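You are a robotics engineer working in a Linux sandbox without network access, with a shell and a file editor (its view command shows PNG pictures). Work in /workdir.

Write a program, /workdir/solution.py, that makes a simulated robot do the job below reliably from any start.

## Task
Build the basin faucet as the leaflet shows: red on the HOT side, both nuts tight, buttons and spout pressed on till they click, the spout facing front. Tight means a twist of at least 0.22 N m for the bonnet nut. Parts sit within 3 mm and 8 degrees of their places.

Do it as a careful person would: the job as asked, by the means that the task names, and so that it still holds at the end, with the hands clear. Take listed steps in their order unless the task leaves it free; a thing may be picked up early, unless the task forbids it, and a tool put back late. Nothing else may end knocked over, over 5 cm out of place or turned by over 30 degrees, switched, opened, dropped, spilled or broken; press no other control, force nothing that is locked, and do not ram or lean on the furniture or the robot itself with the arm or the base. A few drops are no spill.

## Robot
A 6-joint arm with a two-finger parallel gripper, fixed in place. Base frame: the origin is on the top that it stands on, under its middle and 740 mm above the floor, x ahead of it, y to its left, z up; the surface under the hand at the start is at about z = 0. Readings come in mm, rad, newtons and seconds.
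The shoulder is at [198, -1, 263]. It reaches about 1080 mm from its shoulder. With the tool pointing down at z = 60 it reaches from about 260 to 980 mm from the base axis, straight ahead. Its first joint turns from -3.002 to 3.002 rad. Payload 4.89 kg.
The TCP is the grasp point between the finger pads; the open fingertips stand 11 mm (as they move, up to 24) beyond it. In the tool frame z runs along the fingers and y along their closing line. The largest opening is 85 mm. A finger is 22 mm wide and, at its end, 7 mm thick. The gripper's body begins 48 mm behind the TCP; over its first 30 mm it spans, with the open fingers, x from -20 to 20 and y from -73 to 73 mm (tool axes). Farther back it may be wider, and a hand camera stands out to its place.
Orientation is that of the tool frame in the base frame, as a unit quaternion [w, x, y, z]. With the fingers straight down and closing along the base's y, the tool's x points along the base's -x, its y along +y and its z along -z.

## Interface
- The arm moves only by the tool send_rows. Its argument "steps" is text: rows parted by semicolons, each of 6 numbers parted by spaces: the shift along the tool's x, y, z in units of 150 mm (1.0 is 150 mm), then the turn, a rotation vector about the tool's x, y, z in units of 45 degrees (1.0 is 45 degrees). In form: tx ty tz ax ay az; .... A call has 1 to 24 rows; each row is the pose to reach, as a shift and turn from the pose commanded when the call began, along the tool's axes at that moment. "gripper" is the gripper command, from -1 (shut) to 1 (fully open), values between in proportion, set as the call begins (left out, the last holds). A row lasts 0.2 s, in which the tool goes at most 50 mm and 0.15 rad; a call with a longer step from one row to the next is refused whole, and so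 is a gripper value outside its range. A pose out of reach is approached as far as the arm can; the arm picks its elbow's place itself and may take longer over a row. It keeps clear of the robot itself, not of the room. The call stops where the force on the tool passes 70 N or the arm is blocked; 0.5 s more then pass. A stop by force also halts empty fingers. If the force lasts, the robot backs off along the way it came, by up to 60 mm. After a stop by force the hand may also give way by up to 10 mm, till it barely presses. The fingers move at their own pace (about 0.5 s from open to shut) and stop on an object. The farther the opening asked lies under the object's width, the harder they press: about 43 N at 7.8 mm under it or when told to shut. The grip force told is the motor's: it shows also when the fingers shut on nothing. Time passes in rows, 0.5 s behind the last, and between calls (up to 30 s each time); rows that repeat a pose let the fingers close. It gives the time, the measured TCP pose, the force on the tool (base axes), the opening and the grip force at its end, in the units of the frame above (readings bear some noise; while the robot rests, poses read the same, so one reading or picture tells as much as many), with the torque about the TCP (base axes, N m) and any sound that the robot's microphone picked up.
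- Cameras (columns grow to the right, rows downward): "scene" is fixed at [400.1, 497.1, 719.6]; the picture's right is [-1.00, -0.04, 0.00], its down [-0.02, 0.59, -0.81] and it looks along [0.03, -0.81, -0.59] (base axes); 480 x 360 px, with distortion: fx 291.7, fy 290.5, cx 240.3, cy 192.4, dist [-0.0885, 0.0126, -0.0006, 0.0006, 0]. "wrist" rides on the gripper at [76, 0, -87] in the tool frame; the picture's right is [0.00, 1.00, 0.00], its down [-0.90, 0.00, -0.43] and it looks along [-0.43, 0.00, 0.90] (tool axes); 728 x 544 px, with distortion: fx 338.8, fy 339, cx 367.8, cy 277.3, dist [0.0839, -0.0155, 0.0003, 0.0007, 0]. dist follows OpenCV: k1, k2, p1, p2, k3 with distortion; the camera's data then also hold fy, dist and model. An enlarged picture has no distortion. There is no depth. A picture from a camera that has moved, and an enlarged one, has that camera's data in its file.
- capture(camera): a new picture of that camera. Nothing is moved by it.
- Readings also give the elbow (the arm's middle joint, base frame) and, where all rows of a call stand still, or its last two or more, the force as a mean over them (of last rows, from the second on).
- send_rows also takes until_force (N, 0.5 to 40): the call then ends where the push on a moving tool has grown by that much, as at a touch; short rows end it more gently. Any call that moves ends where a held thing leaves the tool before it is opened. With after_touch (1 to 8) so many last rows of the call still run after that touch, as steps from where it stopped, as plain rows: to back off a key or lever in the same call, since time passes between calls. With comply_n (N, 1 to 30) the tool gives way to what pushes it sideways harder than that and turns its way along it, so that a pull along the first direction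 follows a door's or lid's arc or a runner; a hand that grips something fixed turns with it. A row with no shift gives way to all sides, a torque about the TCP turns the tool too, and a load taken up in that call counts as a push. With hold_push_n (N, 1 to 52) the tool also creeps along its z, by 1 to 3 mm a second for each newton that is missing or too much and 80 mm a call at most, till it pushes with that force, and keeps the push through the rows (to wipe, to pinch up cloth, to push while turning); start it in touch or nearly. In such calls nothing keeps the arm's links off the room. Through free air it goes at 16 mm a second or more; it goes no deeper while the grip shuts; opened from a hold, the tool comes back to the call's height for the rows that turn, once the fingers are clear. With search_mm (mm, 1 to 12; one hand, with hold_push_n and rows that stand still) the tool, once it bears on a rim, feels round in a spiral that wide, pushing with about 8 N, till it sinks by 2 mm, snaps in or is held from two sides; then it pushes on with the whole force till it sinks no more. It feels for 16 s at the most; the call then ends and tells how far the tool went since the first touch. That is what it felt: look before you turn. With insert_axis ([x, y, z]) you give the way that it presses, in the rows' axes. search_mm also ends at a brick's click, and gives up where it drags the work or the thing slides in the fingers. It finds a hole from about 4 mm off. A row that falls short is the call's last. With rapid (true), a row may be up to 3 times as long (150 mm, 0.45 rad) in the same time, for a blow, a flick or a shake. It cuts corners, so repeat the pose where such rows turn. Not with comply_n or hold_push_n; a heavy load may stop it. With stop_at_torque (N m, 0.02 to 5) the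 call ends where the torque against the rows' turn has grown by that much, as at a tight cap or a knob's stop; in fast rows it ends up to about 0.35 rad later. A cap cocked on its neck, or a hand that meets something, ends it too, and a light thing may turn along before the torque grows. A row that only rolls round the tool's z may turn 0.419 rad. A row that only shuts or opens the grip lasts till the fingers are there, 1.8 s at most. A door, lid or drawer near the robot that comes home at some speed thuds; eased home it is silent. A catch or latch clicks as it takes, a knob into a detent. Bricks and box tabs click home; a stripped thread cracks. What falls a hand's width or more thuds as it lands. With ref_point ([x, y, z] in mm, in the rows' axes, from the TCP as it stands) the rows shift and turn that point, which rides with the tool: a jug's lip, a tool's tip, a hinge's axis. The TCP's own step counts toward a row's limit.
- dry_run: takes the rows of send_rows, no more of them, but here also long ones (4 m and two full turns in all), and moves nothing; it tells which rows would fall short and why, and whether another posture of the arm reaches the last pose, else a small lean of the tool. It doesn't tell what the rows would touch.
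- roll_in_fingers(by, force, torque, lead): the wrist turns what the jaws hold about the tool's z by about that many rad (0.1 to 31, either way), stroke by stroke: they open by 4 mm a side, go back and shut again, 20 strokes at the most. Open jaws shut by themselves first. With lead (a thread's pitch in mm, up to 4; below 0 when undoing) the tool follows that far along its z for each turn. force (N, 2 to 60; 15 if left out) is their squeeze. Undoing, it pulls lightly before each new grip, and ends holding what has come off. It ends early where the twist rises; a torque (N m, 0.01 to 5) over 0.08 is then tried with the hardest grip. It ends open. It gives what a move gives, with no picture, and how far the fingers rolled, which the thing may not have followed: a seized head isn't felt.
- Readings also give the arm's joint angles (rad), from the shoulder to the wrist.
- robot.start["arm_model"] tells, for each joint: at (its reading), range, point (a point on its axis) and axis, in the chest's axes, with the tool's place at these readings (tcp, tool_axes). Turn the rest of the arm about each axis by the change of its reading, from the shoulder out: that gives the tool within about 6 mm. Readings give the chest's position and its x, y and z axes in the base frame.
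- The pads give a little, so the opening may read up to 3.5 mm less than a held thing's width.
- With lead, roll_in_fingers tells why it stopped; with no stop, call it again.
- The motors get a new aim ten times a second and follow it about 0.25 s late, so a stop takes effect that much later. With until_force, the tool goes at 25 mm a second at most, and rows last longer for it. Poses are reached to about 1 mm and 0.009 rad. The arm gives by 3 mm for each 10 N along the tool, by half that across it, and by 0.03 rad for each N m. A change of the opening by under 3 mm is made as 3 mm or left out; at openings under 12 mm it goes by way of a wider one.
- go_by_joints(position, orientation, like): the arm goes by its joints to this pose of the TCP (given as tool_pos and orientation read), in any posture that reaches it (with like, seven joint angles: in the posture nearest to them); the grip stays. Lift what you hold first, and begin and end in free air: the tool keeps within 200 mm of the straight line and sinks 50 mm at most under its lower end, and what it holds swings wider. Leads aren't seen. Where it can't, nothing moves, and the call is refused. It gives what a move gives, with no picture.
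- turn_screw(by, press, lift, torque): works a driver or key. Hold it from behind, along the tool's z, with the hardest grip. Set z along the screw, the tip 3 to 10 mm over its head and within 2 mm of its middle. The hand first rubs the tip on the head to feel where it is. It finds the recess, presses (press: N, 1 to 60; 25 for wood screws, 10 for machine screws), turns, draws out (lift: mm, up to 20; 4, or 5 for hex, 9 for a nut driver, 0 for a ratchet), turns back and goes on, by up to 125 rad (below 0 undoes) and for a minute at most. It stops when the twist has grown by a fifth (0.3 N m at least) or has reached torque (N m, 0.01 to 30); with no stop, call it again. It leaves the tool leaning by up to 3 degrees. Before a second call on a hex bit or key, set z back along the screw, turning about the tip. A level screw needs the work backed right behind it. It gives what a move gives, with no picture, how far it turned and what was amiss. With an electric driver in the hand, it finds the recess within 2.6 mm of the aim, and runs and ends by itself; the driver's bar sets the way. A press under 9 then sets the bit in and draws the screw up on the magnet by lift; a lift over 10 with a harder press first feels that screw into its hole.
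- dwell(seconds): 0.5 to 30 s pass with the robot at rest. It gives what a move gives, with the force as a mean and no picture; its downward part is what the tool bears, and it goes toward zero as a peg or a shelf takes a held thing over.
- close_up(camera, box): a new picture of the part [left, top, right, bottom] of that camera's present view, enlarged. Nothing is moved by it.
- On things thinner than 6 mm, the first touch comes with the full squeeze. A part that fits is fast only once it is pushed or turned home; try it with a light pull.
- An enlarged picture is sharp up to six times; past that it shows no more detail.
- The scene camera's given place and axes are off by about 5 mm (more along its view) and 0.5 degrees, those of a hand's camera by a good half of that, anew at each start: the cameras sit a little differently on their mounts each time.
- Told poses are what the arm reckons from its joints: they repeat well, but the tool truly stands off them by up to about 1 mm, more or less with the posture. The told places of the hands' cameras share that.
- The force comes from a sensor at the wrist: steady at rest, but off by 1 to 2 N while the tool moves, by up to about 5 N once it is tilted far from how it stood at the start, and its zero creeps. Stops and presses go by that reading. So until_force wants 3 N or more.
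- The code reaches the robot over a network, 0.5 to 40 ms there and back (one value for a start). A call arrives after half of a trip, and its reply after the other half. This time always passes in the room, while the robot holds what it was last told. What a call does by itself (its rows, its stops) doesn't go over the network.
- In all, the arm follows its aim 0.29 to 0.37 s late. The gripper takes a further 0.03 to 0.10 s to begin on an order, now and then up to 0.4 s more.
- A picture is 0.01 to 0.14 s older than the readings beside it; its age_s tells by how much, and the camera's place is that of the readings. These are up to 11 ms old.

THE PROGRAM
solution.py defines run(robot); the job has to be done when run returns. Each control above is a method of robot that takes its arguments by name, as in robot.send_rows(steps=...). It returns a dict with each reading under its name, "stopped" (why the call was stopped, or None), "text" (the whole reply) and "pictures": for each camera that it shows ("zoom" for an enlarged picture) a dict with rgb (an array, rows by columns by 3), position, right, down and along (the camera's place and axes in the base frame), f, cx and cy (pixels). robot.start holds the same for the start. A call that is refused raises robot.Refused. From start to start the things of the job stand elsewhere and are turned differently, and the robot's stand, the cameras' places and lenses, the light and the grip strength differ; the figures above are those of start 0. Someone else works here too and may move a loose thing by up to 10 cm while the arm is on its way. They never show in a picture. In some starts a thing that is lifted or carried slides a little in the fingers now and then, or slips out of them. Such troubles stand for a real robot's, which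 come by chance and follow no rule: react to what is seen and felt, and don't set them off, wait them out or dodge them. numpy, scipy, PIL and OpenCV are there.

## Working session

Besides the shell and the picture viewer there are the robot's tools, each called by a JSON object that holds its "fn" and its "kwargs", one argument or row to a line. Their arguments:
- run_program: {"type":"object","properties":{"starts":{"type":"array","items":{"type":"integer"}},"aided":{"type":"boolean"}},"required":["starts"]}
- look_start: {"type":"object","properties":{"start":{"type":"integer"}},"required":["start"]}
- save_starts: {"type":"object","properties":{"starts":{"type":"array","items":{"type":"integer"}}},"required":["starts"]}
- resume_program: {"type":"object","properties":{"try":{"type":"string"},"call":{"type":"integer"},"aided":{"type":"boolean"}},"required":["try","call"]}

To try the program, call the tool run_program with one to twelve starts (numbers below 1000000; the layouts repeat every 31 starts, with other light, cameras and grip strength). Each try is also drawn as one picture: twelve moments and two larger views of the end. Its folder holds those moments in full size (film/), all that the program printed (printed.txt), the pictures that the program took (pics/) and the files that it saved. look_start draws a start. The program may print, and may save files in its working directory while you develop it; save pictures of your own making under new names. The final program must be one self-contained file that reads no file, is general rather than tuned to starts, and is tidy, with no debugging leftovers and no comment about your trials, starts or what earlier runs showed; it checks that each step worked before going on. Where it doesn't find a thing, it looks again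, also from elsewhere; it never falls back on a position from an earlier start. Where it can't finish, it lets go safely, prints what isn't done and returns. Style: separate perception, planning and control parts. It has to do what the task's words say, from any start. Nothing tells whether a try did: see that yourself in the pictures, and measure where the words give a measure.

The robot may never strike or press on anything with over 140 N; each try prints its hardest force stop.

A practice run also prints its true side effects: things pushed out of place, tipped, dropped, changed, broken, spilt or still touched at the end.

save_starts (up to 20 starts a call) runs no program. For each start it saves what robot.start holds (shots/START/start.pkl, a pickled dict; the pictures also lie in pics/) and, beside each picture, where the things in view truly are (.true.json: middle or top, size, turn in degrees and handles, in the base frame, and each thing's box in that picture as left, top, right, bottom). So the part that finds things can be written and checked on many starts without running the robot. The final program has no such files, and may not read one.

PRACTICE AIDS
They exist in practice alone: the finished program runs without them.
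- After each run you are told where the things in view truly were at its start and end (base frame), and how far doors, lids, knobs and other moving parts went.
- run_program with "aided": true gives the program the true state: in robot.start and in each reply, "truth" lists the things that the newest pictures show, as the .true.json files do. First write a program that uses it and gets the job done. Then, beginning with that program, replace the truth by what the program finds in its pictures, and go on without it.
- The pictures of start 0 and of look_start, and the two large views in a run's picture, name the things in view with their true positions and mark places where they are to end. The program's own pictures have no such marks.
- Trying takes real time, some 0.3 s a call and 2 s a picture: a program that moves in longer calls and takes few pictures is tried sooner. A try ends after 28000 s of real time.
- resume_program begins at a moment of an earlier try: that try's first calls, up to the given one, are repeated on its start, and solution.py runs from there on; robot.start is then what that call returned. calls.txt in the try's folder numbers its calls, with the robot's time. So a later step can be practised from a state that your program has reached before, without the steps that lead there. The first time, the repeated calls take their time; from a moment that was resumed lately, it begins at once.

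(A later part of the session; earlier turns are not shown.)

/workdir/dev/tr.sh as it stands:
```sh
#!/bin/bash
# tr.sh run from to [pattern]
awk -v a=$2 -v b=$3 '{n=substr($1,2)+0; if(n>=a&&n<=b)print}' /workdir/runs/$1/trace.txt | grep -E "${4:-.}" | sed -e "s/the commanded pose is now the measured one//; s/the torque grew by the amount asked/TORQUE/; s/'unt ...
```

```bash
cd /workdir; cat src/55_planning.py
```

```text
# =====================================================================================================================
# Planning: keeping clear of things
# =====================================================================================================================

FINGER_ROOM, HAND_ROOM, LINK_ROOM, LINK_RADIUS = 8.0, 20.0, 40.0, 62.0
SAG = 22.0  # room for a load that slides down in the fingers
CARRY_HEIGHT = 60.0  # above the low parts, wherever they may have been moved to
TOO_CROWDED = 50.0


class Space:
    """Tells how near the hand, its load and the arm's last links come to the obstacles and the table."""

    def __init__(self, points, kinematics):
        self.points, self.kinematics = points, kinematics
        self.tree, self.nearby = KDTree(points), {}

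    def points_near(self, point):
        cell = tuple((point / 40).round() * 40)
        if cell not in self.nearby:
            self.nearby[cell] = self.points[np.linalg.norm(self.points - cell, axis=1) < 230]
        return self.nearby[cell]

    def room(self, tool, opening, load=None):
        """For each piece, its distance from the nearest thing as a share of the distance that it should keep."""
        boxes = hand_boxes(opening)
        wanted = np.where(np.arange(len(boxes)) < FINGER_BOXES, FINGER_ROOM, HAND_ROOM)
        if load is not None:
            hull = np.vstack([load.hull, load.hull - SAG * tool[2, :3]])
            boxes, wanted = np.concatenate([boxes, [[hull.min(0), hull.max(0)]]]), np.r_[wanted, FINGER_ROOM]
        x, y, z = carry(inverse(tool), self.points_near(carry(tool, -30 * Z))).T.copy()
        apart = []
        for (low, high), far in zip(boxes, 1.5 * wanted):
            near = np.flatnonzero((z > low[2] - far) & (z < high[2] + far) & (y > low[1] - far) & (y < high[1] + far))
            outside = np.array([np.maximum(a - along[near], along[near] - b) for along, a, b in zip((x, y, z), low, high)])
            apart.append((np.linalg.norm(np.maximum(outside, 0), axis=0) + np.minimum(outside.max(0), 0)).min(initial=far)
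                         if len(near) else far)
        lowest = tool[2, 3] + (boxes * tool[2, :3]).min(1).sum(1)
        corners = self.kinematics.links(tool)[0]
        along = np.linspace(corners[1:-1], corners[2:], 6).reshape(-1, 3)
        arm = min(self.tree.query(along, distance_upper_bound=130)[0].min(), along[:, 2].min()) - LINK_RADIUS
        return np.r_[np.minimum(apart, lowest) / wanted, arm / LINK_ROOM]

    def crowding(self, tools, opening):
        """A cost that is nil in the open and TOO_CROWDED or more where the hand touches or the arm can't reach."""
        if not all(self.kinematics.reaches(tool) for tool in tools):
            return np.inf
        room = np.min([self.room(tool, opening) for tool in tools], 0)
        return float((np.clip(1 - room, 0, None) ** 2).sum() + TOO_CROWDED * (room.min() < 0.1))

    def hidden(self, part, eye):
        """The share of a part that other things hide from the eye."""
        points = part.hull[::max(1, len(part.hull) // 40)]
        others = self.points[np.linalg.norm(np.cross(self.points - eye, unit(part.middle - eye)), axis=1) < part.shape.radius + 5]
        along = (others - eye) @ unit(points - eye).T
        aside = ((others - eye) ** 2).sum(1)[:, None] - along ** 2
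        return float(((aside < 3.5 ** 2) & (along > 0) & (along < np.linalg.norm(points - eye, axis=1) - 8)).any(0).mean())

    def route(self, start, end, opening, load=None):
        """Poses from start to end: up, across at the lowest height that keeps well clear, and down."""
        kinematics, options = self.kinematics, []
        if gap(start, end) < 12 and np.linalg.norm(turn_of(inverse(start) @ end)) < 0.12:
            return paced([start, end], 35, 0.12)
        for height in max(start[2, 3], end[2, 3]) + np.arange(0, 351, 25):
            first, last = (kinematics.within_reach(shifted(pose, (height - pose[2, 3]) * Z)) for pose in (start, end))
            across = [first] + kinematics.sweep(first, last, 20, 0.15)
            room = min(self.room(tool, opening, load).min() for tool in across)
            options.append((room - height / 1e3, [start] + across + [end]))
            if room > 1.2:
                break
        start, *across, end = max(options, key=lambda option: option[0])[1]
        if load is not None:
            across = self.kept_low(across, opening, load)
        legs = [start, across[0]], across, [across[-1], end]
        return [pose for leg in legs for pose in paced(leg, 40 if load is None else 30, 0.13)]

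    def kept_low(self, tools, opening, load):
        """A level way, lowered wherever that is clear, so that the load isn't carried higher than it has to be."""
        def deepest(tool):
            def clear(dip):
                lowered = shifted(tool, -dip * Z)
                return self.kinematics.reaches(lowered) and self.room(lowered, opening, load).min() > 1.2

            most = carry(tool, load.hull)[:, 2].min() - CARRY_HEIGHT
            return max(takewhile(clear, np.linspace(0, max(most, 0), 8)), default=0)

        dips, places = [*map(deepest, tools[:-1]), 0], [tool[:2, 3] for tool in tools]
        return [shifted(tool, -dip * Z) for tool, dip in zip(tools, (dips + 1.5 * cdist(places, places)).min(1))]


# =====================================================================================================================
# Planning: where the parts belong and how they are taken and set down
# =====================================================================================================================

TILTS = np.radians([0, 12, 24, 36, 45, 54, 72, 90, 108, 126, 135, 144, 162, 180])
FITTING_TILTS = TILTS[:3]
TILT_COST = 8.0
DRAG = 32.0  # how far the fingertips draw a hemmed-in part
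EASY_REACH = 900.0
STEEP = 0.55  # the least downward share of the tool's axis
# The leans in which parts are set down, the best first. A handle that is let go of on its edge tips onto its foot.
RESTING_LEANS = {"spout": (np.pi / 2, 0), "rod": (np.pi / 2, 0), "handle": (0, 1.15, 1.33, np.pi)}


@dataclass(frozen=True)
class Seat:
    """A part's place in the body's frame and how it gets there."""
    name: str
    kind: str
    at: tuple
    spins: tuple = ANY_SPIN  # the turns that it may have there
    hover: float = 145.0  # the height that it is lowered from
    mouth: float = 5.0  # how far above its rest it catches when it misses the way in
    rest: float = 0.0  # how far above its place the fingers let go of it

    def poses(self, body, rise=0.0):
        return [body @ rigid(self.at + rise * Z, spin * Z) for spin in self.spins]

    def stances(self, body):
        """The ways in which the part may stand there."""
        pose = self.poses(body)[0]
        return [pose @ rigid(turn=spin * Z) for spin in np.radians(np.arange(0, 90 if self.spins is QUARTERS else 1, 6))]


def on_both_sides(kind, height, **details):
    return [Seat(f"{kind.format(colour)} on the {side} side", kind.format(colour), (BOSS_X[colour], 0, height), **details)
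            for colour, side in (("red", "HOT"), ("blue", "COLD"))]


LEAFLET_STEPS = (
    *on_both_sides("{} cartridge", 38, hover=98, mouth=26),
    *on_both_sides("nut", 57, rest=THREAD_LENGTH),
    *on_both_sides("cover", 50),
    *on_both_sides("handle", 84, spins=QUARTERS, mouth=28),
    *on_both_sides("{} button", 102, rest=1.5),
    Seat("spout seal", "seal", (*SPIGOT_AT, 50), rest=17),
    Seat("spout", "spout", (*SPIGOT_AT, 59), spins=(-np.pi / 2,), mouth=19),
    Seat("lift rod", "rod", (*GUIDE_AT, 28), mouth=27),
)


@dataclass(frozen=True)
class Band:
    """Where the pads can take a part: the spot between them, the width there, and how far the tips reach past it."""
    spot: tuple
    width: float
    depth: float
    spins: tuple = ANY_SPIN
    drawback: float = 0.0
    most_tilt: float = np.pi / 2  # from the part's axis, either way up


CARTRIDGE_BANDS = (Band((0, 0, 38), 17, 7), Band((0, 0, 62), 8, 9, drawback=3), Band((0, 0, 15), 18, 6, drawback=3))
BANDS = {
    "red cartridge": CARTRIDGE_BANDS,
    "blue cartridge": CARTRIDGE_BANDS,
    "nut": (Band((0, 0, 7), 36, 5),),
    "cover": (Band((0, 0, 13), 45, 9),),
    "handle": (Band((0, 0, 9.5), 37, 6.5, tuple(np.add(QUARTERS, np.pi / 4)), most_tilt=0.5),
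               Band((0, 0, 9.5), 57, 6.5, QUARTERS, 3)),
    "red button": (Band((0, 0, 7), 18, 4),),
    "blue button": (Band((0, 0, 7), 18, 4),),
    "seal": (Band((0, 0, 5), 25, 2.8),),
    "spout": (Band((3, 0, 100), 16, 6.5, (0.0,)), Band((3, 0, 100), 16, 6.5, (np.pi,), 2),
              *(Band((0, 0, z), 16, 6, drawback=4) for z in (54, 66, 80))),
    "rod": (Band((0, 0, 109), 13, 14), *(Band((0, 0, z), 4, 5, drawback=4) for z in (80, 55))),
}


@dataclass
class Grasp:
    """A part as it sits in the tool's frame, its width there, whether it can be fitted from this grasp, the opening
    with which the hand comes for it, and the opening that the fingers closed to."""
    load: Part
    width: float
    cost: float
    can_fit: bool
    opening: float = MOST_OPENING
    closed_to: float = 0.0

    def tool_for(self, pose):
        return pose @ inverse(self.load.pose)


@dataclass
class Placing:
    """Where a held part is to go, and the opening that lets go of it there."""
    pose: np.ndarray
    cost: float
    opening: float
    on_seat: bool = True


def width_between_pads(load, tip):
    x, y, z = load.hull.T
    return 2 * np.abs(y[(np.abs(x) < 11) & (np.abs(y) < 40) & (z < tip) & (z > tip - 37)]).max(initial=0)


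def grasps_of(part, tilt):
    """The grasps that lean so far from the part's axis, with level fingertips that stay above the ground."""
    ground = part.hull[:, 2].min()
    for band in (band for band in BANDS[part.kind] if min(tilt, np.pi - tilt) <= band.most_tilt):
        tip = fingertip(band.width)
        for spin, lean, aside in product(band.spins, {tilt, -tilt}, (0, 6, -6) if tilt else (0,)):
            pose = rigid(band.spot, spin * Z) @ rigid(turn=lean * Y) @ UPSIDE_DOWN
            rise_x, rise_y, rise_z, height = (part.pose @ pose)[2]
            if rise_z < -STEEP and abs(rise_y) < 0.2:
                spare = height - ground - 1.8 + aside * rise_x - 11 * abs(rise_x) - (band.width / 2 + 7) * abs(rise_y)
                depth = min(band.depth, spare / -rise_z)
                load = Part(part.kind, inverse(pose @ rigid((aside, 0, depth - tip))))
                if depth > 1 and abs(width_between_pads(load, tip) - band.width) < 2.5:
                    cost = band.drawback + TILT_COST * tilt + 2 * (1 - depth / band.depth) + abs(aside) / 12
                    can_fit = part.kind in RACKED or tilt in FITTING_TILTS and not band.drawback
                    yield Grasp(load, band.width, cost, can_fit)


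def leaning_hands(reach, half_width=0.0, tilts=FITTING_TILTS):
    """The tool's poses, straight down and leaning, each with its cost. At the origin is a point so far along the tool,
    and in a leaning hand so far towards its lower side."""
    return [(2 * TILT_COST * tilt, rigid(turn=lean * Y) @ UPSIDE_DOWN @ rigid((np.sign(lean) * half_width, 0, -reach)))
            for tilt in tilts for lean in {tilt, -tilt}]


def standoff(tool, part):
    """The tool drawn back along its axis till the fingertips are well clear of the part and of any overhang."""
    room = 25 + 1.3 * depth_under_plate(part)
    return tool @ rigid((0, 0, min(0.0, carry(inverse(tool), part.hull)[:, 2].min() - fingertip(10) - room)))


class Planner:
    """Chooses grasps and places among the things on the bench."""

    def __init__(self, bench, kinematics, tool, without=None):
        self.bench, self.kinematics, self.roll = bench, kinematics, kinematics.roll(tool)
        self.space = Space(bench.obstacles(without), kinematics)

    def awkwardness(self, tool, opening):
        return self.space.crowding([tool], opening) + 0.1 * abs(self.kinematics.roll(tool) - self.roll)

    def access(self, tool, part, width):
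        """The cost of bringing the open hand round a part or away from it, and the best opening for that."""
        outer = standoff(tool, part)
        way = [blend(tool, outer, share) for share in (0, 0.33, 0.67, 1)]
        own = Space(part.hull, self.kinematics)
        cost, opening = min(((self.space.crowding(way, width + 2 * margin) + 2 * (1 - margin / 9) ** 2, width + 2 * margin)
                             for margin in (9, 6, 4, 2.5)
                             if all(own.room(pose, width + 2 * margin).min() > 0.1 for pose in way)), default=(np.inf, 0))
        if cost < TOO_CROWDED:
            cost += self.space.crowding(self.above(outer) + ([] if depth_under_plate(part) else self.above(tool)), opening)
        return cost, opening

    def above(self, tool):
        return [self.kinematics.within_reach(shifted(tool, height * Z)) for height in (30, 60, 100, 150)]

    def best_of(self, grasp, targets):
        tools = [(grasp.tool_for(target), target) for target in targets]
        options = [(self.awkwardness(tool, grasp.width), tool, target) for tool, target in tools if tool[2, 2] < -STEEP]
        placings = []
        for cost, tool, target in sorted(options, key=lambda option: option[0])[:6]:
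            if cost < TOO_CROWDED:
                more, opening = self.access(tool, Part(grasp.load.kind, target), grasp.width)
                placings.append(Placing(target, cost + more, opening))
        return min((placing for placing in placings if placing.cost < TOO_CROWDED), key=by_cost, default=None)

    def free_spot(self, near):
        spots = carry(self.bench.body, lattice(np.arange(-400, 401, 40), np.arange(-240, 161, 40), [0]))
        free = np.minimum(cdist(spots[:, :2], self.space.points[::3, :2]).min(1), 130)
        out = np.linalg.norm((spots - self.kinematics.shoulder)[:, :2], axis=1)
        return spots[np.argmax(4 * free - np.linalg.norm(spots - near, axis=1) - 5 * np.maximum(np.abs(out - 540) - 110, 0))]

    def on_table(self, grasp, near):
        """Where a held part can be set down to be taken anew, as nearly upright as the grasp allows. It isn't laid
        with its top towards the robot, since the hand couldn't come for it from there."""
        spot, load = self.free_spot(near), grasp.load
        outward = unit((spot - self.kinematics.shoulder) * [1, 1, 0])
        tips = carry(inverse(load.pose), np.vstack([box_corners(box) for box in hand_boxes(grasp.width)[:2]]))
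        closing = unit(load.pose[1, :3] * [1, 1, 0])
        for lean in RESTING_LEANS.get(load.kind, (0, np.pi / 2, np.pi)):
            targets = []
            for way in {lean, -lean}:
                pose = rigid(turn=way * closing)
                lift = max(-carry(pose, load.shape.hull)[:, 2].min(), 1.8 - carry(pose, tips)[:, 2].min())
                targets += [rigid(spot + lift * Z, spin * Z) @ pose for spin in ANY_SPIN]
            placing = self.best_of(grasp, [target for target in targets if target[:3, 2] @ outward > -0.2])
            if placing is not None:
                return replace(placing, cost=placing.cost + 10 + 10 * lean, on_seat=False)
        return None

    def placing(self, grasp, seat, near):
        return grasp.can_fit and self.best_of(grasp, seat.poses(self.bench.body, seat.rest)) or self.on_table(grasp, near)

    def viewpoints(self, part, clearance):
        """Poses from which the hand camera sees a part from different sides, with the tool so high over its top."""
        point, height = part.middle, part.hull[:, 2].max() + clearance - part.middle[2]
        wanted = [self.kinematics.pose(point + height * Z, -Z, roll) for roll in (self.roll, *np.arange(-2.8, 2.81, 0.4))]
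        options = []
        for tool in map(self.kinematics.within_reach, wanted):
            eye = carry(tool, CAMERA_AT)
            aslant = angle_between(point - eye, carry(tool, 70 * Z) - eye)
            options.append((self.awkwardness(tool, 60) + 5 * self.space.hidden(part, eye) + 5 * max(0, aslant - 0.4), tool))
        chosen = []
        for cost, tool in sorted(options, key=lambda option: option[0]):
            if not chosen or cost < TOO_CROWDED and all(angle_between(tool[:3, 0], other[:3, 0]) > 0.9 for other in chosen):
                chosen.append(tool)
        return chosen

    def fingertips_at(self, point, opening, tilts=FITTING_TILTS):
        """The poses with the lowest part of the fingertips at a point from which they can push down, the handiest first."""
        tools = [(cost, rigid(point, spin * Z) @ hand)
                 for cost, hand in leaning_hands(fingertip(opening), 10.5, tilts) for spin in ANY_SPIN]
        options = [(cost + self.awkwardness(tool, opening), tool) for cost, tool in tools
                   if self.kinematics.reaches(shifted(tool, -15 * Z))]
        if not options:
            raise Setback("the place is out of reach")
        return [tool for _, tool in sorted(options, key=lambda option: option[0])]

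    def drag(self, part):
        """A pose with the shut fingertips on top of a part, and a level way from there that leads into the open."""
        points, hull, shoulder = self.space.points, part.hull, self.kinematics.shoulder
        others = KDTree(points[points[:, 2] < 200, :2])

        def freedom(way):
            too_far = max(0.0, np.linalg.norm((part.middle + DRAG * way - shoulder)[:2]) - EASY_REACH)
            return sum(others.query((hull + reach * way)[:, :2])[0].min() for reach in (5, 15, 30, 45)) - too_far

        top = hull[hull[:, 2] > hull[:, 2].max() - 1].mean(0)
        tools = self.fingertips_at(top, 0, TILTS[:6])[:30]
        for way, tool in product(sorted(map(level, ANY_SPIN), key=freedom, reverse=True)[:8], tools):
            stroke = [shifted(tool, reach * way) for reach in np.linspace(-3, DRAG - 3, 3)]
            clear = (self.space.crowding(poses(), 0) < TOO_CROWDED
                     for poses in (stroke.copy, partial(self.above, stroke[0]), partial(self.above, stroke[-1])))
            if all(clear):
                return stroke[0], way
        raise Setback(f"there is no room to get at the {part.kind}")

    def ways_to_take(self, part, tilt):
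        options = [replace(grasp, cost=grasp.cost + self.awkwardness(grasp.tool_for(part.pose), grasp.width + 8))
                   for grasp in grasps_of(part, tilt)]
        usable = []
        for grasp in sorted((grasp for grasp in options if grasp.cost < 2 * TOO_CROWDED), key=by_cost)[:10]:
            tool = grasp.tool_for(part.pose)
            cost, opening = self.access(tool, part, grasp.width)
            cost += 3 * self.space.hidden(part, carry(standoff(tool, part), CAMERA_AT))
            if cost < TOO_CROWDED:
                usable.append(replace(grasp, cost=grasp.cost + cost, opening=opening))
        return sorted(usable, key=by_cost)

    def grasps(self, part, seat):
        """The grasps by which a part can be brought to its seat, or else to the table; the best first."""
        plans = []
        for tilt in TILTS:
            if any(plan.cost < TILT_COST * tilt + 5 for plan in plans):
                break
            for grasp in self.ways_to_take(part, tilt)[:3]:
                placing = self.placing(grasp, seat, part.middle)
                if placing is not None:
                    plans.append(replace(grasp, cost=grasp.cost + placing.cost))
        return sorted(plans, key=by_cost)

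    def stroke(self, point, reach, opening):
        """The pose from which the hand can swing farthest and most freely clockwise round the vertical through a
        point that lies so far along it, and the angle of that swing."""
        angles, options = np.linspace(0, 2 * np.pi, 63, endpoint=False), []
        for cost, hand in leaning_hands(reach):
            tools = [rigid(point, -angle * Z) @ hand for angle in angles]
            costs = cost + np.tile([self.space.crowding([shifted(tool, -THREAD_LENGTH * Z)], opening) for tool in tools], 2)
            options += [(costs[first:first + steps + 1].max() - 4 * angles[steps], tools[first], angles[steps])
                        for steps in range(5, 26) for first in range(len(angles))]
        cost, tool, angle = min(options, key=lambda option: option[0])
        if cost > TOO_CROWDED / 2:
            raise Setback("there is no room to swing the hand")
        return tool, angle


def by_cost(option):
    return option.cost
```

```bash
cd /workdir; W=260 dev/tr.sh 045_start144 128 172; ls runs/045_start144; ls runs/045_start144/pics | tail -30
```

```text
[128 303s] truth [('ft rod', (-255.9, 79.4), 4.0, 2, -162.0)]
[128 303s] pinpoint -> rod@[-257.7 77. 5.1] lean2.2 q0.50 
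[129 304s] send 2 [-254.3 82.5 172.9] j6 -0.223 F [-0.5, -0.5, 0.8] Mz 0.0 w 31.1 g 0.1 
[130 307s] send 11 {uf: 6} [-255.1 80.6 124.2] j6 -0.22 F [0.1, -0.4, 0.8] Mz 0.0 w 31.1 g 0.1 
[131 308s] send 1 {g: -1.0} [-255. 81.1 124.3] j6 -0.22 F [0.2, -0.6, 0.7] Mz 0.0 w 12.9 g 34.6 
[132 308s] truth [('ft rod', (-255.9, 79.4), 4.0, 2, -162.0)]
[132 308s] fit_in_hand -> rod@[-257.7 77.7 5.1] lean2.2 q0.52 
[132 308s] fit_slipped -> rod@[-264.5 80.6 2.1] lean3.6 q0.64 
[132 308s] check_load 3.50 -> True 
[135 315s] send 2 {g: -0.37} [ -0.8 18.3 265.1] j6 0.665 F [0.0, -0.6, 1.1] Mz -0.01 w 27.2 g 0.0 heard: thud
[135 315s] INJECT drop [ -0.3 17.6 145.9]
[136 317s] send 4 [ -0.7 18.3 265.2] j6 0.665 F [-0.2, -0.7, 0.7] Mz 0.0 w 27.2 g 0.1 heard: thud
[137 318s] send 1 {g: -1.0} [ -0.7 18.3 265.1] j6 0.665 F [-0.1, -0.7, 0.8] Mz 0.0 w 0.0 g 26.5 
[137 318s] SETBACK (injected)
[140 323s] truth [('t seal', (0.0, -5.9), 50.0, 0, -6.0)]
[142 328s] truth [('t seal', (0.0, -5.9), 50.0, 0, -6.0)]
[144 332s] truth [('t seal', (0.0, -5.9), 50.0, 0, -6.0)]
[146 335s] truth [('t seal', (0.0, -5.9), 50.0, 0, -6.0)]
[147 337s] send 2 {g: -1.0} [ -4.7 8.4 207.1] j6 -2.707 F [-1.1, -3.6, 3.9] Mz 0.02 w 0.0 g 24.9 
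[148 338s] send 17 {uf: 5} [ -4.6 8.9 206.5] j6 -2.709 F [0.2, -2.9, 0.4] Mz 0.0 w 0.0 g 18.2 stopped in row 3: touch
[149 339s] send 2 [ -4.1 6.1 215. ] j6 -2.707 F [-0.2, -0.1, -0.4] Mz -0.01 w 0.0 g 18.2 
[149 339s] inspect lift rod 30 -> rod@[ 0.3 18.9 64.8] lean6.2 q1.00 (1.5s)
[149 339s] grasps rod@[ 0.3 18.9 64.8] lean6.2 q1.00 lift rod -> [Grasp(c3.7 o31 w13 fit1 tilt0 [ 0. -0. 119.63]), Grasp(c6.6 o31 w13 fit1 tilt0 [ 0. 0. 119.63]), Grasp(c54.5 o31 w13 fit1 tilt0 [ 0. 0. 119.63])] 
[151 341s] send 2 {g: -0.27} [ -6.3 1.4 232.1] j6 -2.648 F [0.1, 0.1, -0.1] Mz -0.01 w 30.8 g 0.1 
[152 341s] truth [('t seal', (0.0, -5.9), 50.0, 0, -6.0)]
[152 341s] pinpoint -> rod@[ 4.6 17.6 64.8] lean6.2 q0.20 
[152 341s] SETBACK the rod is no longer where it was
[154 343s] truth [('t seal', (0.0, -5.9), 50.0, 0, -6.0)]
[156 347s] truth [('t seal', (0.0, -5.9), 50.0, 0, -6.0)]
[158 351s] truth [('t seal', (0.0, -5.9), 50.0, 0, -6.0)]
[160 355s] truth [('t seal', (0.0, -5.9), 50.0, 0, -6.0)]
[162 360s] send 17 {uf: 5} [ -4.6 9.3 204.9] j6 0.428 F [1.3, -3.3, 0.0] Mz -0.01 w 0.0 g 24.9 stopped in row 3: touch
[163 362s] inspect lift rod 30 -> rod@[ 0.3 18.8 63.2] lean6.2 q1.00 
[163 362s] grasps rod@[ 0.3 18.8 63.2] lean6.2 q1.00 lift rod -> [Grasp(c4.0 o31 w13 fit1 tilt0 [ 0. -0. 119.63]), Grasp(c6.2 o31 w13 fit1 tilt0 [ 0. 0. 119.63]), Grasp(c54.9 o31 w13 fit1 tilt0 [ 0. 0. 119.63])] 
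[165 364s] send 2 {g: -0.27} [ -6.6 1.1 230.6] j6 0.494 F [-0.3, 0.2, 0.5] Mz 0.0 w 30.8 g 0.1 
[166 364s] truth [('t seal', (0.0, -5.9), 50.0, 0, -6.0)]
[166 364s] pinpoint -> rod@[-0.8 13. 63.2] lean6.2 q0.14 
[167 365s] send 2 [ -6. 2. 230.7] j6 0.492 F [-0.3, 0.2, 0.1] Mz 0.0 w 30.8 g 0.2 
[168 368s] send 11 {uf: 6} [ -3.9 6.2 182.5] j6 0.482 F [0.0, 0.0, 1.1] Mz 0.01 w 30.8 g 0.0 
[169 369s] send 1 {g: -1.0} [ -5.5 10.4 184.1] j6 0.482 F [4.5, -11.6, 1.5] Mz 0.0 w 0.0 g 24.7 
[170 371s] send 1 {g: -0.27} [ -5.5 10.6 184.1] j6 0.482 F [-0.3, 0.4, 0.6] Mz 0.0 w 30.8 g 0.1 
[171 372s] SETBACK the fingers closed to 0 mm and missed the rod
calls.txt
film
film.png
log.pkl
pics
printed.txt
solution.py
trace.txt
208_zoom.json
208_zoom.png
210_zoom.json
210_zoom.png
212_zoom.json
212_zoom.png
214_zoom.json
214_zoom.png
221_zoom.json
221_zoom.png
228_zoom.json
228_zoom.png
230_zoom.json
230_zoom.png
232_zoom.json
232_zoom.png
235_zoom.json
235_zoom.png
242_zoom.json
242_zoom.png
250_zoom.json
250_zoom.png
252_zoom.json
252_zoom.png
254_zoom.json
254_zoom.png
256_zoom.json
256_zoom.png
264_zoom.json
264_zoom.png
```

```bash
cd /workdir; cat src/70_arm.py; cat src/45_bench.py; cat dev/dbg.py
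```

```text
# =====================================================================================================================
# Control: the arm, the gripper and the hand camera
# =====================================================================================================================

AIM_STEP, AIM_TURN = 1.0, 0.009
GIVE = np.array([0.15, 0.15, 0.3])  # mm for each N, along the tool's axes
USUAL_TABLE_COLOUR = np.array([-0.13, -0.26, 4.9])


class Arm:
    """Moves the tool and keeps the latest readings. Rows count from the commanded pose, which the arm follows in
    steps of a millimetre and half a degree, so that pose is tracked beside the measured one."""

    def __init__(self, robot):
        self.robot = robot
        self.kinematics = Kinematics(robot.start)
        self.offset, self.sounds = np.zeros(3), []
        self.note(robot.start)
        self.aim = self.pose

    def note(self, reply):
        w, x, y, z = reply["orientation"]
        self.pose = rigid(reply["tool_pos"] + self.offset, Rotation.from_quat([x, y, z, w]).as_rotvec())
        self.opening, self.stopped = reply["width"], reply["stopped"]
        self.force, self.moment = np.array(reply["wrist_force"]), np.array(reply["moment"])
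        self.listen(reply)

    def listen(self, reply):
        self.sounds += [line for line in reply["text"].splitlines() if line.startswith("heard")]

    def heard(self, *words):
        return any(word in sound for word in words for sound in self.sounds)

    def adopt_offset(self, offset):
        self.offset, self.pose, self.aim = offset, shifted(self.pose, offset), shifted(self.aim, offset)

    def as_text(self, poses):
        rows, turn = [], np.zeros(3)
        for step in (inverse(self.aim) @ pose for pose in poses):
            turn = min((turn_of(step) + laps * 2 * np.pi * unit(turn_of(step)) for laps in (0, -1, 1)),
                       key=lambda option: np.linalg.norm(option - turn))
            rows.append(" ".join(f"{value:.6f}" for value in (*step[:3, 3] / 150, *turn / (np.pi / 4))))
        return "; ".join(rows)

    def rows(self, poses, opening=None, **options):
        """One call through these poses."""
        if opening is not None:
            options["gripper"] = float(np.clip(2 * opening / MOST_OPENING - 1, -1, 1))
        reply = self.robot.send_rows(steps=self.as_text(poses), **options)
        self.note(reply)
        if "on the row's line" in reply["text"]:
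            self.aim = min(paced([self.aim, *poses], 0.2, 0.002), key=lambda pose: separation(pose, self.pose))
        elif self.stopped:
            self.aim = self.pose
        elif "hold_push_n" in options:
            self.aim = self.pose @ rigid(-GIVE * (self.force @ self.pose[:3, :3]))
        else:
            self.aim = poses[-1]
        if np.linalg.norm(self.force) < 4:
            self.stopped = self.stopped or ("fell short" if separation(self.aim, self.pose) > 8 else None)
            self.correct_aim()

    def correct_aim(self):
        shift, turn = self.pose[:3, 3] - self.aim[:3, 3], turn_of(self.pose @ inverse(self.aim))
        shift, turn = (off - np.clip(off, -most, most) for off, most in ((shift, 0.7 * AIM_STEP), (turn, 0.7 * AIM_TURN)))
        self.aim = rigid(self.aim[:3, 3] + shift, turn) @ shifted(self.aim, -self.aim[:3, 3])

    def follow(self, poses, opening=None, **options):
        """Goes through the poses and comes to rest; tells whether nothing stopped it."""
        poses = [*poses, poses[-1]]
        for first in range(0, len(poses), 24):
            self.rows(poses[first:first + 24], opening, **options)
            if self.stopped:
                return False
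        return True

    def line(self, end, step=35.0, **options):
        return self.follow(paced([self.aim, end], step, 0.12), **options)

    def shift(self, by, step=35.0, **options):
        return self.line(shifted(self.aim, by), step, **options)

    def swing(self, point, angle, **options):
        """Turns the tool clockwise round the vertical through a point."""
        straight = self.aim[2, 2] < -0.9995
        axis = self.aim if straight else frame(X, -Z, point)
        angles = np.linspace(0, angle, 1 + max(1, int(np.ceil(abs(angle) / (0.35 if straight else 0.14)))))[1:]
        return self.follow([axis @ rigid(turn=step * Z) @ inverse(axis) @ self.aim for step in angles], **options)

    def push(self, poses, force, **options):
        """Goes through the poses while pushing straight down."""
        self.rows(poses, hold_push_n=force, insert_axis=[float(share) for share in -self.aim[2, :3]], **options)

    def twist_about(self, point):
        """The torque on the tool about the vertical through a point."""
        return float(self.moment[2] + np.cross(self.pose[:3, 3] - point, self.force)[2] / 1000)

    def grip(self, opening):
        self.rows([self.aim], opening)
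        return self.opening

    def pinch(self, opening):
        """Closes on something soft to about this opening, which the fingers only hit from near by."""
        asked = opening
        for _ in range(4):
            self.grip(opening + 6)
            miss = self.grip(asked) - opening
            if abs(miss) < 0.7:
                break
            asked -= 0.7 * np.clip(miss, -1.5, 1.5)
        return self.opening

    def can_follow(self, poses):
        chosen = np.unique(np.linspace(0, len(poses) - 1, 24).round().astype(int))
        return not self.robot.dry_run(steps=self.as_text([poses[index] for index in chosen])).get("would fall short")


class Camera:
    """Takes pictures with the hand camera, corrected for the way it truly sits on its mount."""

    def __init__(self, robot, arm):
        self.robot, self.arm, self.mount = robot, arm, np.eye(4)
        self.scene, self.lens = (View.of(robot.start["pictures"][name]) for name in ("scene", "wrist"))
        self.scene.learn_table_colour(USUAL_TABLE_COLOUR)
        self.table_colour = self.scene.table_colour
        self.on_tool = inverse(arm.pose) @ self.lens.pose

    def _view(self, reply, name):
        self.arm.listen(reply)
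        view = View.of(reply["pictures"][name])
        view.pose = view.pose @ self.mount
        view.learn_table_colour(self.table_colour)
        return view

    def wide(self):
        view = self._view(self.robot.capture(camera="wrist"), "wrist")
        self.table_colour = view.table_colour
        self.mask_fingers(view, 2)
        return view

    def zoom(self, point, radius):
        """A close view of so many mm round a point."""
        lens = replace(self.lens, pose=self.arm.pose @ self.on_tool)
        size = np.array(lens.rgb.shape[1::-1])
        half = np.minimum(max(1.1 * radius * lens.scale_at(point), 45) * size / size[1], size / 2)
        middle = np.clip(lens.project(point), half, size - half)
        box = [float(edge) for edge in (*(middle - half), *(middle + half))]
        view = self._view(self.robot.close_up(camera="wrist", box=box), "zoom")
        self.mask_fingers(view, 0.5)
        return view

    def mask_fingers(self, view, margin):
        for box in hand_boxes(round(self.arm.opening))[:FINGER_BOXES]:
            view.cover(carry(self.arm.pose, box_corners(box)), margin)


# =====================================================================================================================
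# Perception: what stands where
# =====================================================================================================================

WOOD_BLOCK = ((-105, -50, 0), (105, 50, 28))
BODY_BLOCKS = (WOOD_BLOCK, ((-80, -27, 28), (80, 27, PLATE_TOP)), ((-126, -14, 0), (126, 14, 8)),
               ((-5, 13, PLATE_TOP), (5, 23, GUIDE_TOP)))
RACK_BLOCK = ((-105, -27.5, 0), (105, 27.5, RACK_TOP))
ROBOT_PLATE, ROBOT_PEDESTAL = ((-150, -217, 67), (153, 147, 94)), ((-110, -110, 0), (110, 110, 67))
POST_AT, POST_RADIUS = np.array([-96.0, -174.0]), 48.0  # the post that stands on the robot's plate
TABLE = np.array([(-640, -330, 0), (640, 455, 0)])  # in the body's frame; a wall rises from its back edge
SHELF_FRONT, SHELF_HEIGHT = 270.0, 725.0


def block_skin(block, spacing):
    """Points on the top and the sides of a block."""
    low, high = np.array(block, float)
    points = lattice(*(np.linspace(a, b, int((b - a) / spacing) + 2) for a, b in zip(low, high)))
    return points[(points[:, :2] == low[:2]).any(1) | (points == high).any(1)]


def leaflet_skin():
    face = on_leaflet(np.linspace(-LEAFLET_HALF, LEAFLET_HALF, 36), np.linspace(0, 1, 25))
    back = face * [1, 1 - LEAFLET_DEPTH / LEAFLET_LEAN, 1] + LEAFLET_DEPTH * Y
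    return np.vstack([face, back])


def depth_under_plate(part):
    """How far a part stands in under the overhang of the robot's plate, counted from a finger's width before it."""
    (low, high), place = np.array(ROBOT_PLATE)[:, :2], part.middle[:2]
    return max(0.0, 22 + part.shape.radius - np.maximum(low - place, place - high).max())


class Bench:
    """The large things, the loose parts and the parts that are built in."""

    def __init__(self, body):
        self.body, self.leaflet, self.rack = body, None, None
        self.loose, self.fitted, self.passed_over = [], [], []

    def blocks(self):
        placed = [(self.body, block) for block in BODY_BLOCKS] + [(self.rack, RACK_BLOCK)]
        return [(pose, block) for pose, block in placed if pose is not None]

    def obstacles(self, without=None):
        """Points on everything that the hand must keep clear of, but for the table."""
        along, back = np.arange(*TABLE[:, 0], 25), TABLE[1, 1]
        clouds = [carry(pose, block_skin(block, 6)) for pose, block in self.blocks()]
        clouds += [carry(self.body, BODY.hull), block_skin(ROBOT_PLATE, 10), block_skin(ROBOT_PEDESTAL, 15),
                   np.array([(*POST_AT, z) + POST_RADIUS * level(angle)
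                             for z in range(100, 500, 15) for angle in np.arange(0, 6.2, 0.3)]),
                   carry(self.body, lattice(along, [back], np.arange(0, SHELF_HEIGHT, 25))),
                   carry(self.body, lattice(along, np.arange(SHELF_FRONT, back, 25), [SHELF_HEIGHT]))]
        clouds += [part.hull for part in self.loose + self.fitted if part is not without]
        if self.leaflet is not None:
            clouds.append(carry(self.leaflet, leaflet_skin()))
        return np.vstack(clouds)

    def on_table(self, point):
        local = carry(inverse(self.body), point)[:2]
        return bool((local > TABLE[0, :2]).all() and (local < TABLE[1, :2]).all())

    def racked(self):
        return [part for part in self.loose if part.kind in RACKED and part.lean < 0.5]

    def missing_from_rack(self):
        return [kind for kind in RACKED if all(part.kind != kind for part in self.fitted + self.racked())]

    def without_known_parts(self, view):
        view = view.copy()
        for part in self.fitted + self.racked():
            view.speckle(part.hull, 3)
        view.speckle(carry(self.body, BODY.hull[BODY.hull[:, 2] > PLATE_TOP + 1]), 3)
        if self.leaflet is not None:
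            view.cover(carry(self.leaflet, leaflet_skin()), 4)
        return view

    def update(self, view, middle, radius):
        """Takes in what a view shows of the parts on the table round a place."""
        def inside(point):
            return (self.on_table(point) and np.linalg.norm((point - middle)[:2]) < radius
                    and angle_between(view.eye - point, Z) < 0.95)

        view = self.without_known_parts(view)
        found = [lying_chrome(view, kind, middle, radius) for kind in self.missing_from_rack()]
        found = [part for part in found if part and part.score > SURE_SCORE and self.on_table(part.middle)]
        for pose, block in self.blocks() + [(np.eye(4), ROBOT_PLATE)]:
            view.cover(carry(pose, block_skin(block, 30)), 1)
        for part in self.loose:
            part.score *= 0.9
        self.loose = distinct([part for part in self.loose if not has_gone(view, part)] + found + parts_in(view, SHAPES, inside))

    def update_tops(self, view, kind, middle):
        """Takes in the parts of a kind that have come to lie on the faucet's body or on the rack."""
        view = self.without_known_parts(view)
        found = [lying_chrome(view, kind, middle, 150, floor) for floor in (RACK_TOP, PLATE_TOP) if kind in RACKED]
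        self.loose += sorted((part for part in found if part and part.score > 0.5), key=by_score)[-1:]
        for pose, (low, high) in self.blocks():
            def inside(point):
                local = carry(inverse(pose), point)[:2]
                return (local > low[:2]).all() and (local < high[:2]).all()

            self.loose = distinct(self.loose + parts_in(view, [kind], inside, high[2]))

    def update_rack(self, views, middle, radius):
        """Finds the rack, and the spout and the rod as far as they stand on it."""
        rack = find_rack(views, middle, radius, self.body)
        if rack is not None:
            former, expected = self.racked(), [part.kind for part in self.racked()] if self.rack is not None else RACKED
            found = [part_on_rack(views, kind, rack) for kind in RACKED if all(part.kind != kind for part in self.fitted)]
            self.rack, self.loose = rack, [part for part in self.loose if part not in former]
            self.loose += [part for part in found if part.kind in expected or part.score > 0.4]

    def candidates(self, kind):
        """The loose parts of a kind, the surest first, but for those that are passed over for now."""
        parts = [part for part in self.loose if part.kind == kind
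                 and all(np.linalg.norm(part.middle - other.middle) > 12 for other in self.passed_over)]
        return sorted(parts, key=by_score, reverse=True)

    def fitted_at(self, part):
        """The built-in part that this one has been seen as, if any."""
        return next((other for other in self.fitted if other.kind == part.kind and gap(other.pose, part.pose) < 10), None)

    def forget(self, part):
        self.loose = [other for other in self.loose if other is not part]




# ---------------- development trace ----------------
import pickle as _pk, time as _time, traceback as _tb
np.set_printoptions(suppress=True, linewidth=220, precision=2)
_LOG=[]; _F=open('trace.txt','w'); _S={'t':0,'n':0,'w':None,'truth':[]}
def _p(*a): print(f"[{_S['n']} {_S['t']:.0f}s]",*a,file=_F,flush=True)
def _b(p):
    w=_S['w']
    return (carry(inverse(w.bench.body),p) if w and w.bench else np.array(p)).round(1)
def _d(x):
    if isinstance(x,Part): return f"{x.kind}@{_b(x.pose[:3,3])} lean{np.degrees(x.lean):.1f} q{x.score:.2f}"
    if isinstance(x,Grasp): return f"Grasp(c{x.cost:.1f} o{x.opening:.0f} w{x.width} fit{int(x.can_fit)} tilt{np.degrees(np.pi-x.load.lean):.0f} {x.load.pose[:3,3]})"
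    if isinstance(x,Placing): return f"Placing(c{x.cost:.1f} o{x.opening:.0f} seat{int(x.on_seat)} {_b(x.pose[:3,3])})"
    if isinstance(x,Seat): return x.name
    if isinstance(x,(list,tuple)): return '['+', '.join(map(_d,x[:3]))+']'
    if isinstance(x,(float,np.floating)): return f"{x:.2f}"
    if isinstance(x,np.ndarray): return str(x.round(2)) if x.size<7 else ''
    return '' if isinstance(x,(View,Worker,Planner,Bench,Shape)) else str(x)
def _wrap(owner,name,args=True,keep=False):
    f=owner[name] if isinstance(owner,dict) else getattr(owner,name)
    def g(*a,**k):
        t=_time.process_time(); r=f(*a,**k); t=_time.process_time()-t
        _p(name,' '.join(s for s in map(_d,a) if s) if args else '','->',_d(r),f'({t:.1f}s)' if t>1.5 else '')
        return r
    if isinstance(owner,dict): owner[name]=g
    else: setattr(owner,name,g)
for _n in ('pinpoint','fit_freely','fit_in_hand','fit_slipped','part_on_axis','part_on_rack','reading_offset'): _wrap(globals(),_n,False)
_wrap(Planner,'grasps'); _wrap(Planner,'stroke'); _wrap(Worker,'bring'); _wrap(Worker,'check_load'); _wrap(Worker,'rub_seal_on'); _wrap(Worker,'square_up'); _wrap(Worker,'skew'); _wrap(Worker,'set_down'); _wrap(Worker,'pull_tight'); _wrap(Worker,'search'); _wrap(Worker,'build_in'); _wrap(Worker,'inspect'); _wrap(Arm,'pinch'); _wrap(Worker,'push_seal_down'); _wrap(Worker,'drag_clear'); _wrap(Planner,'drag'); _wrap(globals(),'fit_propped',False)
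_up=Bench.update
def _update(self,view,middle,radius):
    _up(self,view,middle,radius); _p('bench',', '.join(f"{p.kind[:7]}{_b(p.middle)[:2].round().astype(int)}{p.score:.2f}"+(f" L{np.degrees(p.lean):.0f}" if p.lean>0.1 else '') for p in self.loose if np.linalg.norm((p.middle-middle)[:2])<radius))
Bench.update=_update
_ut=Bench.update_tops
def _updt(self,view,kind,m):
    _ut(self,view,kind,m); _p('tops',_d(self.candidates(kind)))
Bench.update_tops=_updt
_ac=adjust_camera
def adjust_camera(v,b):
    r=_ac(v,b); _p('calib',round(r[0],3),r[1][:3,3],turn_of(r[1])*1000,r[2][:3,3],turn_of(r[2])*1000); return r
_si=Setback.__init__
def _sinit(self,*a): _si(self,*a); _p('SETBACK',*a)
Setback.__init__=_sinit
_wi=Worker.__init__
def _winit(self,r): _S['w']=self; _wi(self,r)
Worker.__init__=_winit
class _Robot:
    def __init__(s,r): s.r=r; s.start=r.start; s.Refused=r.Refused
    def __getattr__(s,name):
        f=getattr(s.r,name)
        def g(**k):
            r=f(**k); _S['n']+=1; _S['t']=r.get('time',_S['t']); w=_S['w']
            if r.get('truth'): _S['truth']=r['truth']
            if name in('capture','close_up'):
                pic=r['pictures']['wrist' if name=='capture' else 'zoom']
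                _LOG.append(dict(n=_S['n'],pic={k:v for k,v in pic.items() if k!='rgb'},jpg=cv2.imencode('.png',pic['rgb'])[1],tool=w.arm.pose,opening=w.arm.opening,mount=w.camera.mount,table=w.camera.table_colour,truth=r.get('truth'),load=w.grasp and (w.grasp.load.kind,w.grasp.load.pose),
                    bench=w.bench and dict(body=w.bench.body,rack=w.bench.rack,leaflet=w.bench.leaflet,loose=[(p.kind,p.pose,p.score) for p in w.bench.loose],fitted=[(p.kind,p.pose) for p in w.bench.fitted])))
                if w.bench and r.get('truth'):
                    near=[t for t in r['truth'] if np.hypot(*(np.array(t['centre'])-w.arm.pose[:3,3])[:2])<25]
                    if near: _p('   truth',[(t['name'][-6:],tuple(_b(t['centre'])[:2].tolist()),t['foot_top_z'][0],t['tilt'],t['yaw']) for t in near[-3:]])
                    odd=[t for t in r['truth'] if name=='capture' and t['tilt']>5 and t['name']!='leaflet']
                    if odd: _p('   odd',[(t['name'][-6:],tuple(_b(t['centre'])[:2].tolist()),t['foot_top_z'],t['tilt'],t['yaw']) for t in odd])
            elif name=='dry_run':
                if r.get('would fall short'): _p('  dry',r['would fall short'][-140:])
            else:
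                o={a:b for a,b in k.items() if a not in('steps','insert_axis')}
                extra=[l for l in r['text'].split('\n') if l.split(':')[0] not in ('time','tool_pos','orientation','wrist_force','moment','width','gripper_force','joint angles','elbow','chest position','chest axes','mean force',"joints allow a turn about the tool's z of")]
                extra=' | '.join(extra).replace("the force on the tool changed by as much as was asked; the commanded pose now lies on the row's line, as far along as the tool got",'touch')
                n=k.get('steps','').count(';')+1
                if extra or set(o)-{'gripper'} or n<=2:
                    _p('  ',name[:4],n,{a:round(b,2) for a,b in o.items()} or '',_b(np.array(r['tool_pos'])+w.arm.offset),'j6',r['joint angles'][6],'F',r['wrist_force'],'Mz',r['moment'][2],'w',r['width'],'g',r['gripper_force'],extra[:260])
            return r
        return g
_run=run
def run(robot):
    try: _run(_Robot(robot))
    except Exception: _p(_tb.format_exc()); print(_tb.format_exc()[-500:])
    finally: _pk.dump(_LOG,open('log.pkl','wb')); _F.close()
```

```bash
cd /workdir; cat runs/045_start143/printed.txt; grep -n -E "70|SETBACK|INJECT|drag|odd" runs/045_start143/trace.txt | grep -E "passed|SETBACK|INJECT|drag|odd|force" | cut -c1-330 | head -40; W=200 dev/tr.sh 045_start147 100 400 "inspect|SETBACK|touch" | head
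```

```text
spout: (injected)
spout: there was no room to take the spout
spout: there was no room to take the spout
spout: the fingers met something on their way to the spout
spout: the fingers met something on their way to the spout
spout: no spout was seen clearly
FAILED the spout failed 6 times
62:[68 150s] INJECT drop [-83.9  26.6  90.1]
64:[70 152s] SETBACK (injected)
71:[81 178s]    odd [(' spout', (-218.7, -129.9), [-5.0, 27.0], 92, 162.0)]
73:[83 187s]    odd [(' spout', (-218.7, -129.9), [-5.0, 27.0], 92, 162.0)]
77:[85 194s]    odd [(' spout', (-218.7, -129.9), [-5.0, 27.0], 92, 162.0)]
85:[91 208s] drag spout@[-168.  -199.    20.8] lean98.1 q0.45 -> [, [0.87 0.5  0.  ]] 
86:[93 217s]    send 16 {'until_force': 4} [-170.2 -194.3   51. ] j6 -1.927 F [-0.2, 0.2, 1.5] Mz 0.02 w 0.0 g 31.9 
87:[94 219s] drag_clear spout@[-168.  -199.    20.8] lean98.1 q0.45 -> None 
88:[94 219s] SETBACK there was no room to take the spout
95:[105 246s]    odd [(' spout', (-218.7, -129.9), [-5.0, 27.0], 92, 162.0)]
103:[110 257s] drag spout@[-166.3 -199.6   13.4] lean91.5 q0.46 -> [, [0.87 0.5  0.  ]] 
105:[113 267s]    send 16 {'hold_push_n': 5} [-178.  -194.8   49.3] j6 2.794 F [0.1, -0.7, 2.3] Mz -0.01 w 0.0 g 0.1 stops so far: 1, the hardest at 70 N | stopped in row 5: the force on the tool passed its limit at 70 N (the readings are from after the stop); the commanded pose is now the measured one
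107:[114 269s] drag_clear spout@[-166.3 -199.6   13.4] lean91.5 q0.46 -> None 
108:[114 269s] SETBACK there was no room to take the spout
121:[125 295s]    odd [(' spout', (-216.7, -130.9), [-5.0, 27.0], 92, 160.0)]
134:[135 317s]    send 19 {'until_force': 6} [-241.5 -163.8   36.5] j6 0.155 F [0.4, -0.8, 2.1] Mz -0.12 w 33.5 g 0.0 stops so far: 1, the hardest at 70 N | stopped in row 18: touch
136:[136 318s] SETBACK the fingers met something on their way to the spout
150:[148 350s]    odd [(' spout', (-216.7, -130.9), [-5.0, 27.0], 92, 160.0)]
163:[158 371s]    send 20 {'until_force': 6} [-228.3 -170.8   36.3] j6 0.164 F [1.3, -1.3, 3.7] Mz -0.15 w 34.0 g 0.0 stops so far: 1, the hardest at 70 N | stopped in row 20: touch
165:[159 372s] SETBACK the fingers met something on their way to the spout
178:[171 406s]    odd [(' spout', (-216.7, -130.9), [-5.0, 27.0], 92, 160.0)]
181:[173 414s]    odd [(' spout', (-216.7, -130.9), [-5.0, 27.0], 92, 160.0)]
184:[175 422s]    odd [(' spout', (-216.7, -130.9), [-5.0, 27.0], 92, 160.0)]
187:[177 428s]    odd [(' spout', (-216.7, -130.9), [-5.0, 27.0], 92, 160.0)]
192:[179 440s]    odd [(' spout', (-216.7, -130.9), [-5.0, 27.0], 92, 160.0)]
197:[181 446s]    odd [(' spout', (-216.7, -130.9), [-5.0, 27.0], 92, 160.0)]
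202:[183 456s]    odd [(' spout', (-216.7, -130.9), [-5.0, 27.0], 92, 160.0)]
207:[185 464s]    odd [(' spout', (-216.7, -130.9), [-5.0, 27.0], 92, 160.0)]
212:[187 476s]    odd [(' spout', (-216.7, -130.9), [-5.0, 27.0], 92, 160.0)]
215:[189 484s]    odd [(' spout', (-216.7, -130.9), [-5.0, 27.0], 92, 160.0)]
218:[191 493s]    odd [(' spout', (-216.7, -130.9), [-5.0, 27.0], 92, 160.0)]
222:[194 503s]    odd [(' spout', (-216.7, -130.9), [-5.0, 27.0], 92, 160.0)]
227:[196 515s]    odd [(' spout', (-216.7, -130.9), [-5.0, 27.0], 92, 160.0)]
232:[198 526s]    odd [(' spout', (-216.7, -130.9), [-5.0, 27.0], 92, 160.0)]
237:[200 537s]    odd [(' spout', (-216.7, -130.9), [-5.0, 27.0], 92, 160.0)]
242:[202 548s]    odd [(' spout', (-216.7, -130.9), [-5.0, 27.0], 92, 160.0)]
249:[206 568s]    odd [(' spout', (-216.7, -130.9), [-5.0, 27.0], 92, 160.0)]
252:[208 575s]    odd [(' spout', (-216.7, -130.9), [-5.0, 27.0], 92, 160.0)]
255:[210 581s]    odd [(' spout', (-216.7, -130.9), [-5.0, 27.0], 92, 160.0)]
284:[229 632s]    odd [(' spout', (-216.7, -130.9), [-5.0, 27.0], 92, 160.0)]
[116 289s] send 24 {uf: 5} [ 17.5 -5.6 148.3] j6 1.909 F [0.7, 1.2, 1.5] Mz -0.05 w 15.9 g 33.5 stopped in row 24: touch
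[117 290s] send 12 {uf: 12} [ 17.5 -5.4 148.2] j6 1.908 F [0.8, 1.1, 2.3] Mz -0.03 w 15.9 g 33.7 stopped in row 4: touch
[118 292s] send 13 {uf: 20} [ 17.7 -5.9 145.3] j6 1.901 F [0.2, 0.6, -6.9] Mz 0.02 w 15.9 g 34.0 heard: snap | stopped in row 5: touch
[122 298s] inspect spout -> spout@[ 0.4 -5.8 58.8] lean0.3 q0.56 
[141 326s] SETBACK (injected)
[153 350s] send 17 {uf: 5} [ -3.2 9.5 206.5] j6 -2.452 F [0.2, -2.0, 0.8] Mz -0.03 w 0.0 g 26.9 stopped in row 3: touch
[154 351s] inspect lift rod 30 -> rod@[ 0.2 18.6 64.7] lean5.9 q1.00 
[157 354s] SETBACK the rod is no longer where it was
[167 374s] send 17 {uf: 5} [ -5.2 8.9 205.5] j6 0.426 F [2.1, -4.4, 0.4] Mz -0.04 w 0.0 g 23.9 stopped in row 3: touch
[168 375s] inspect lift rod 30 -> rod@[ 0.2 18.6 63.7] lean6.1 q1.00 
```

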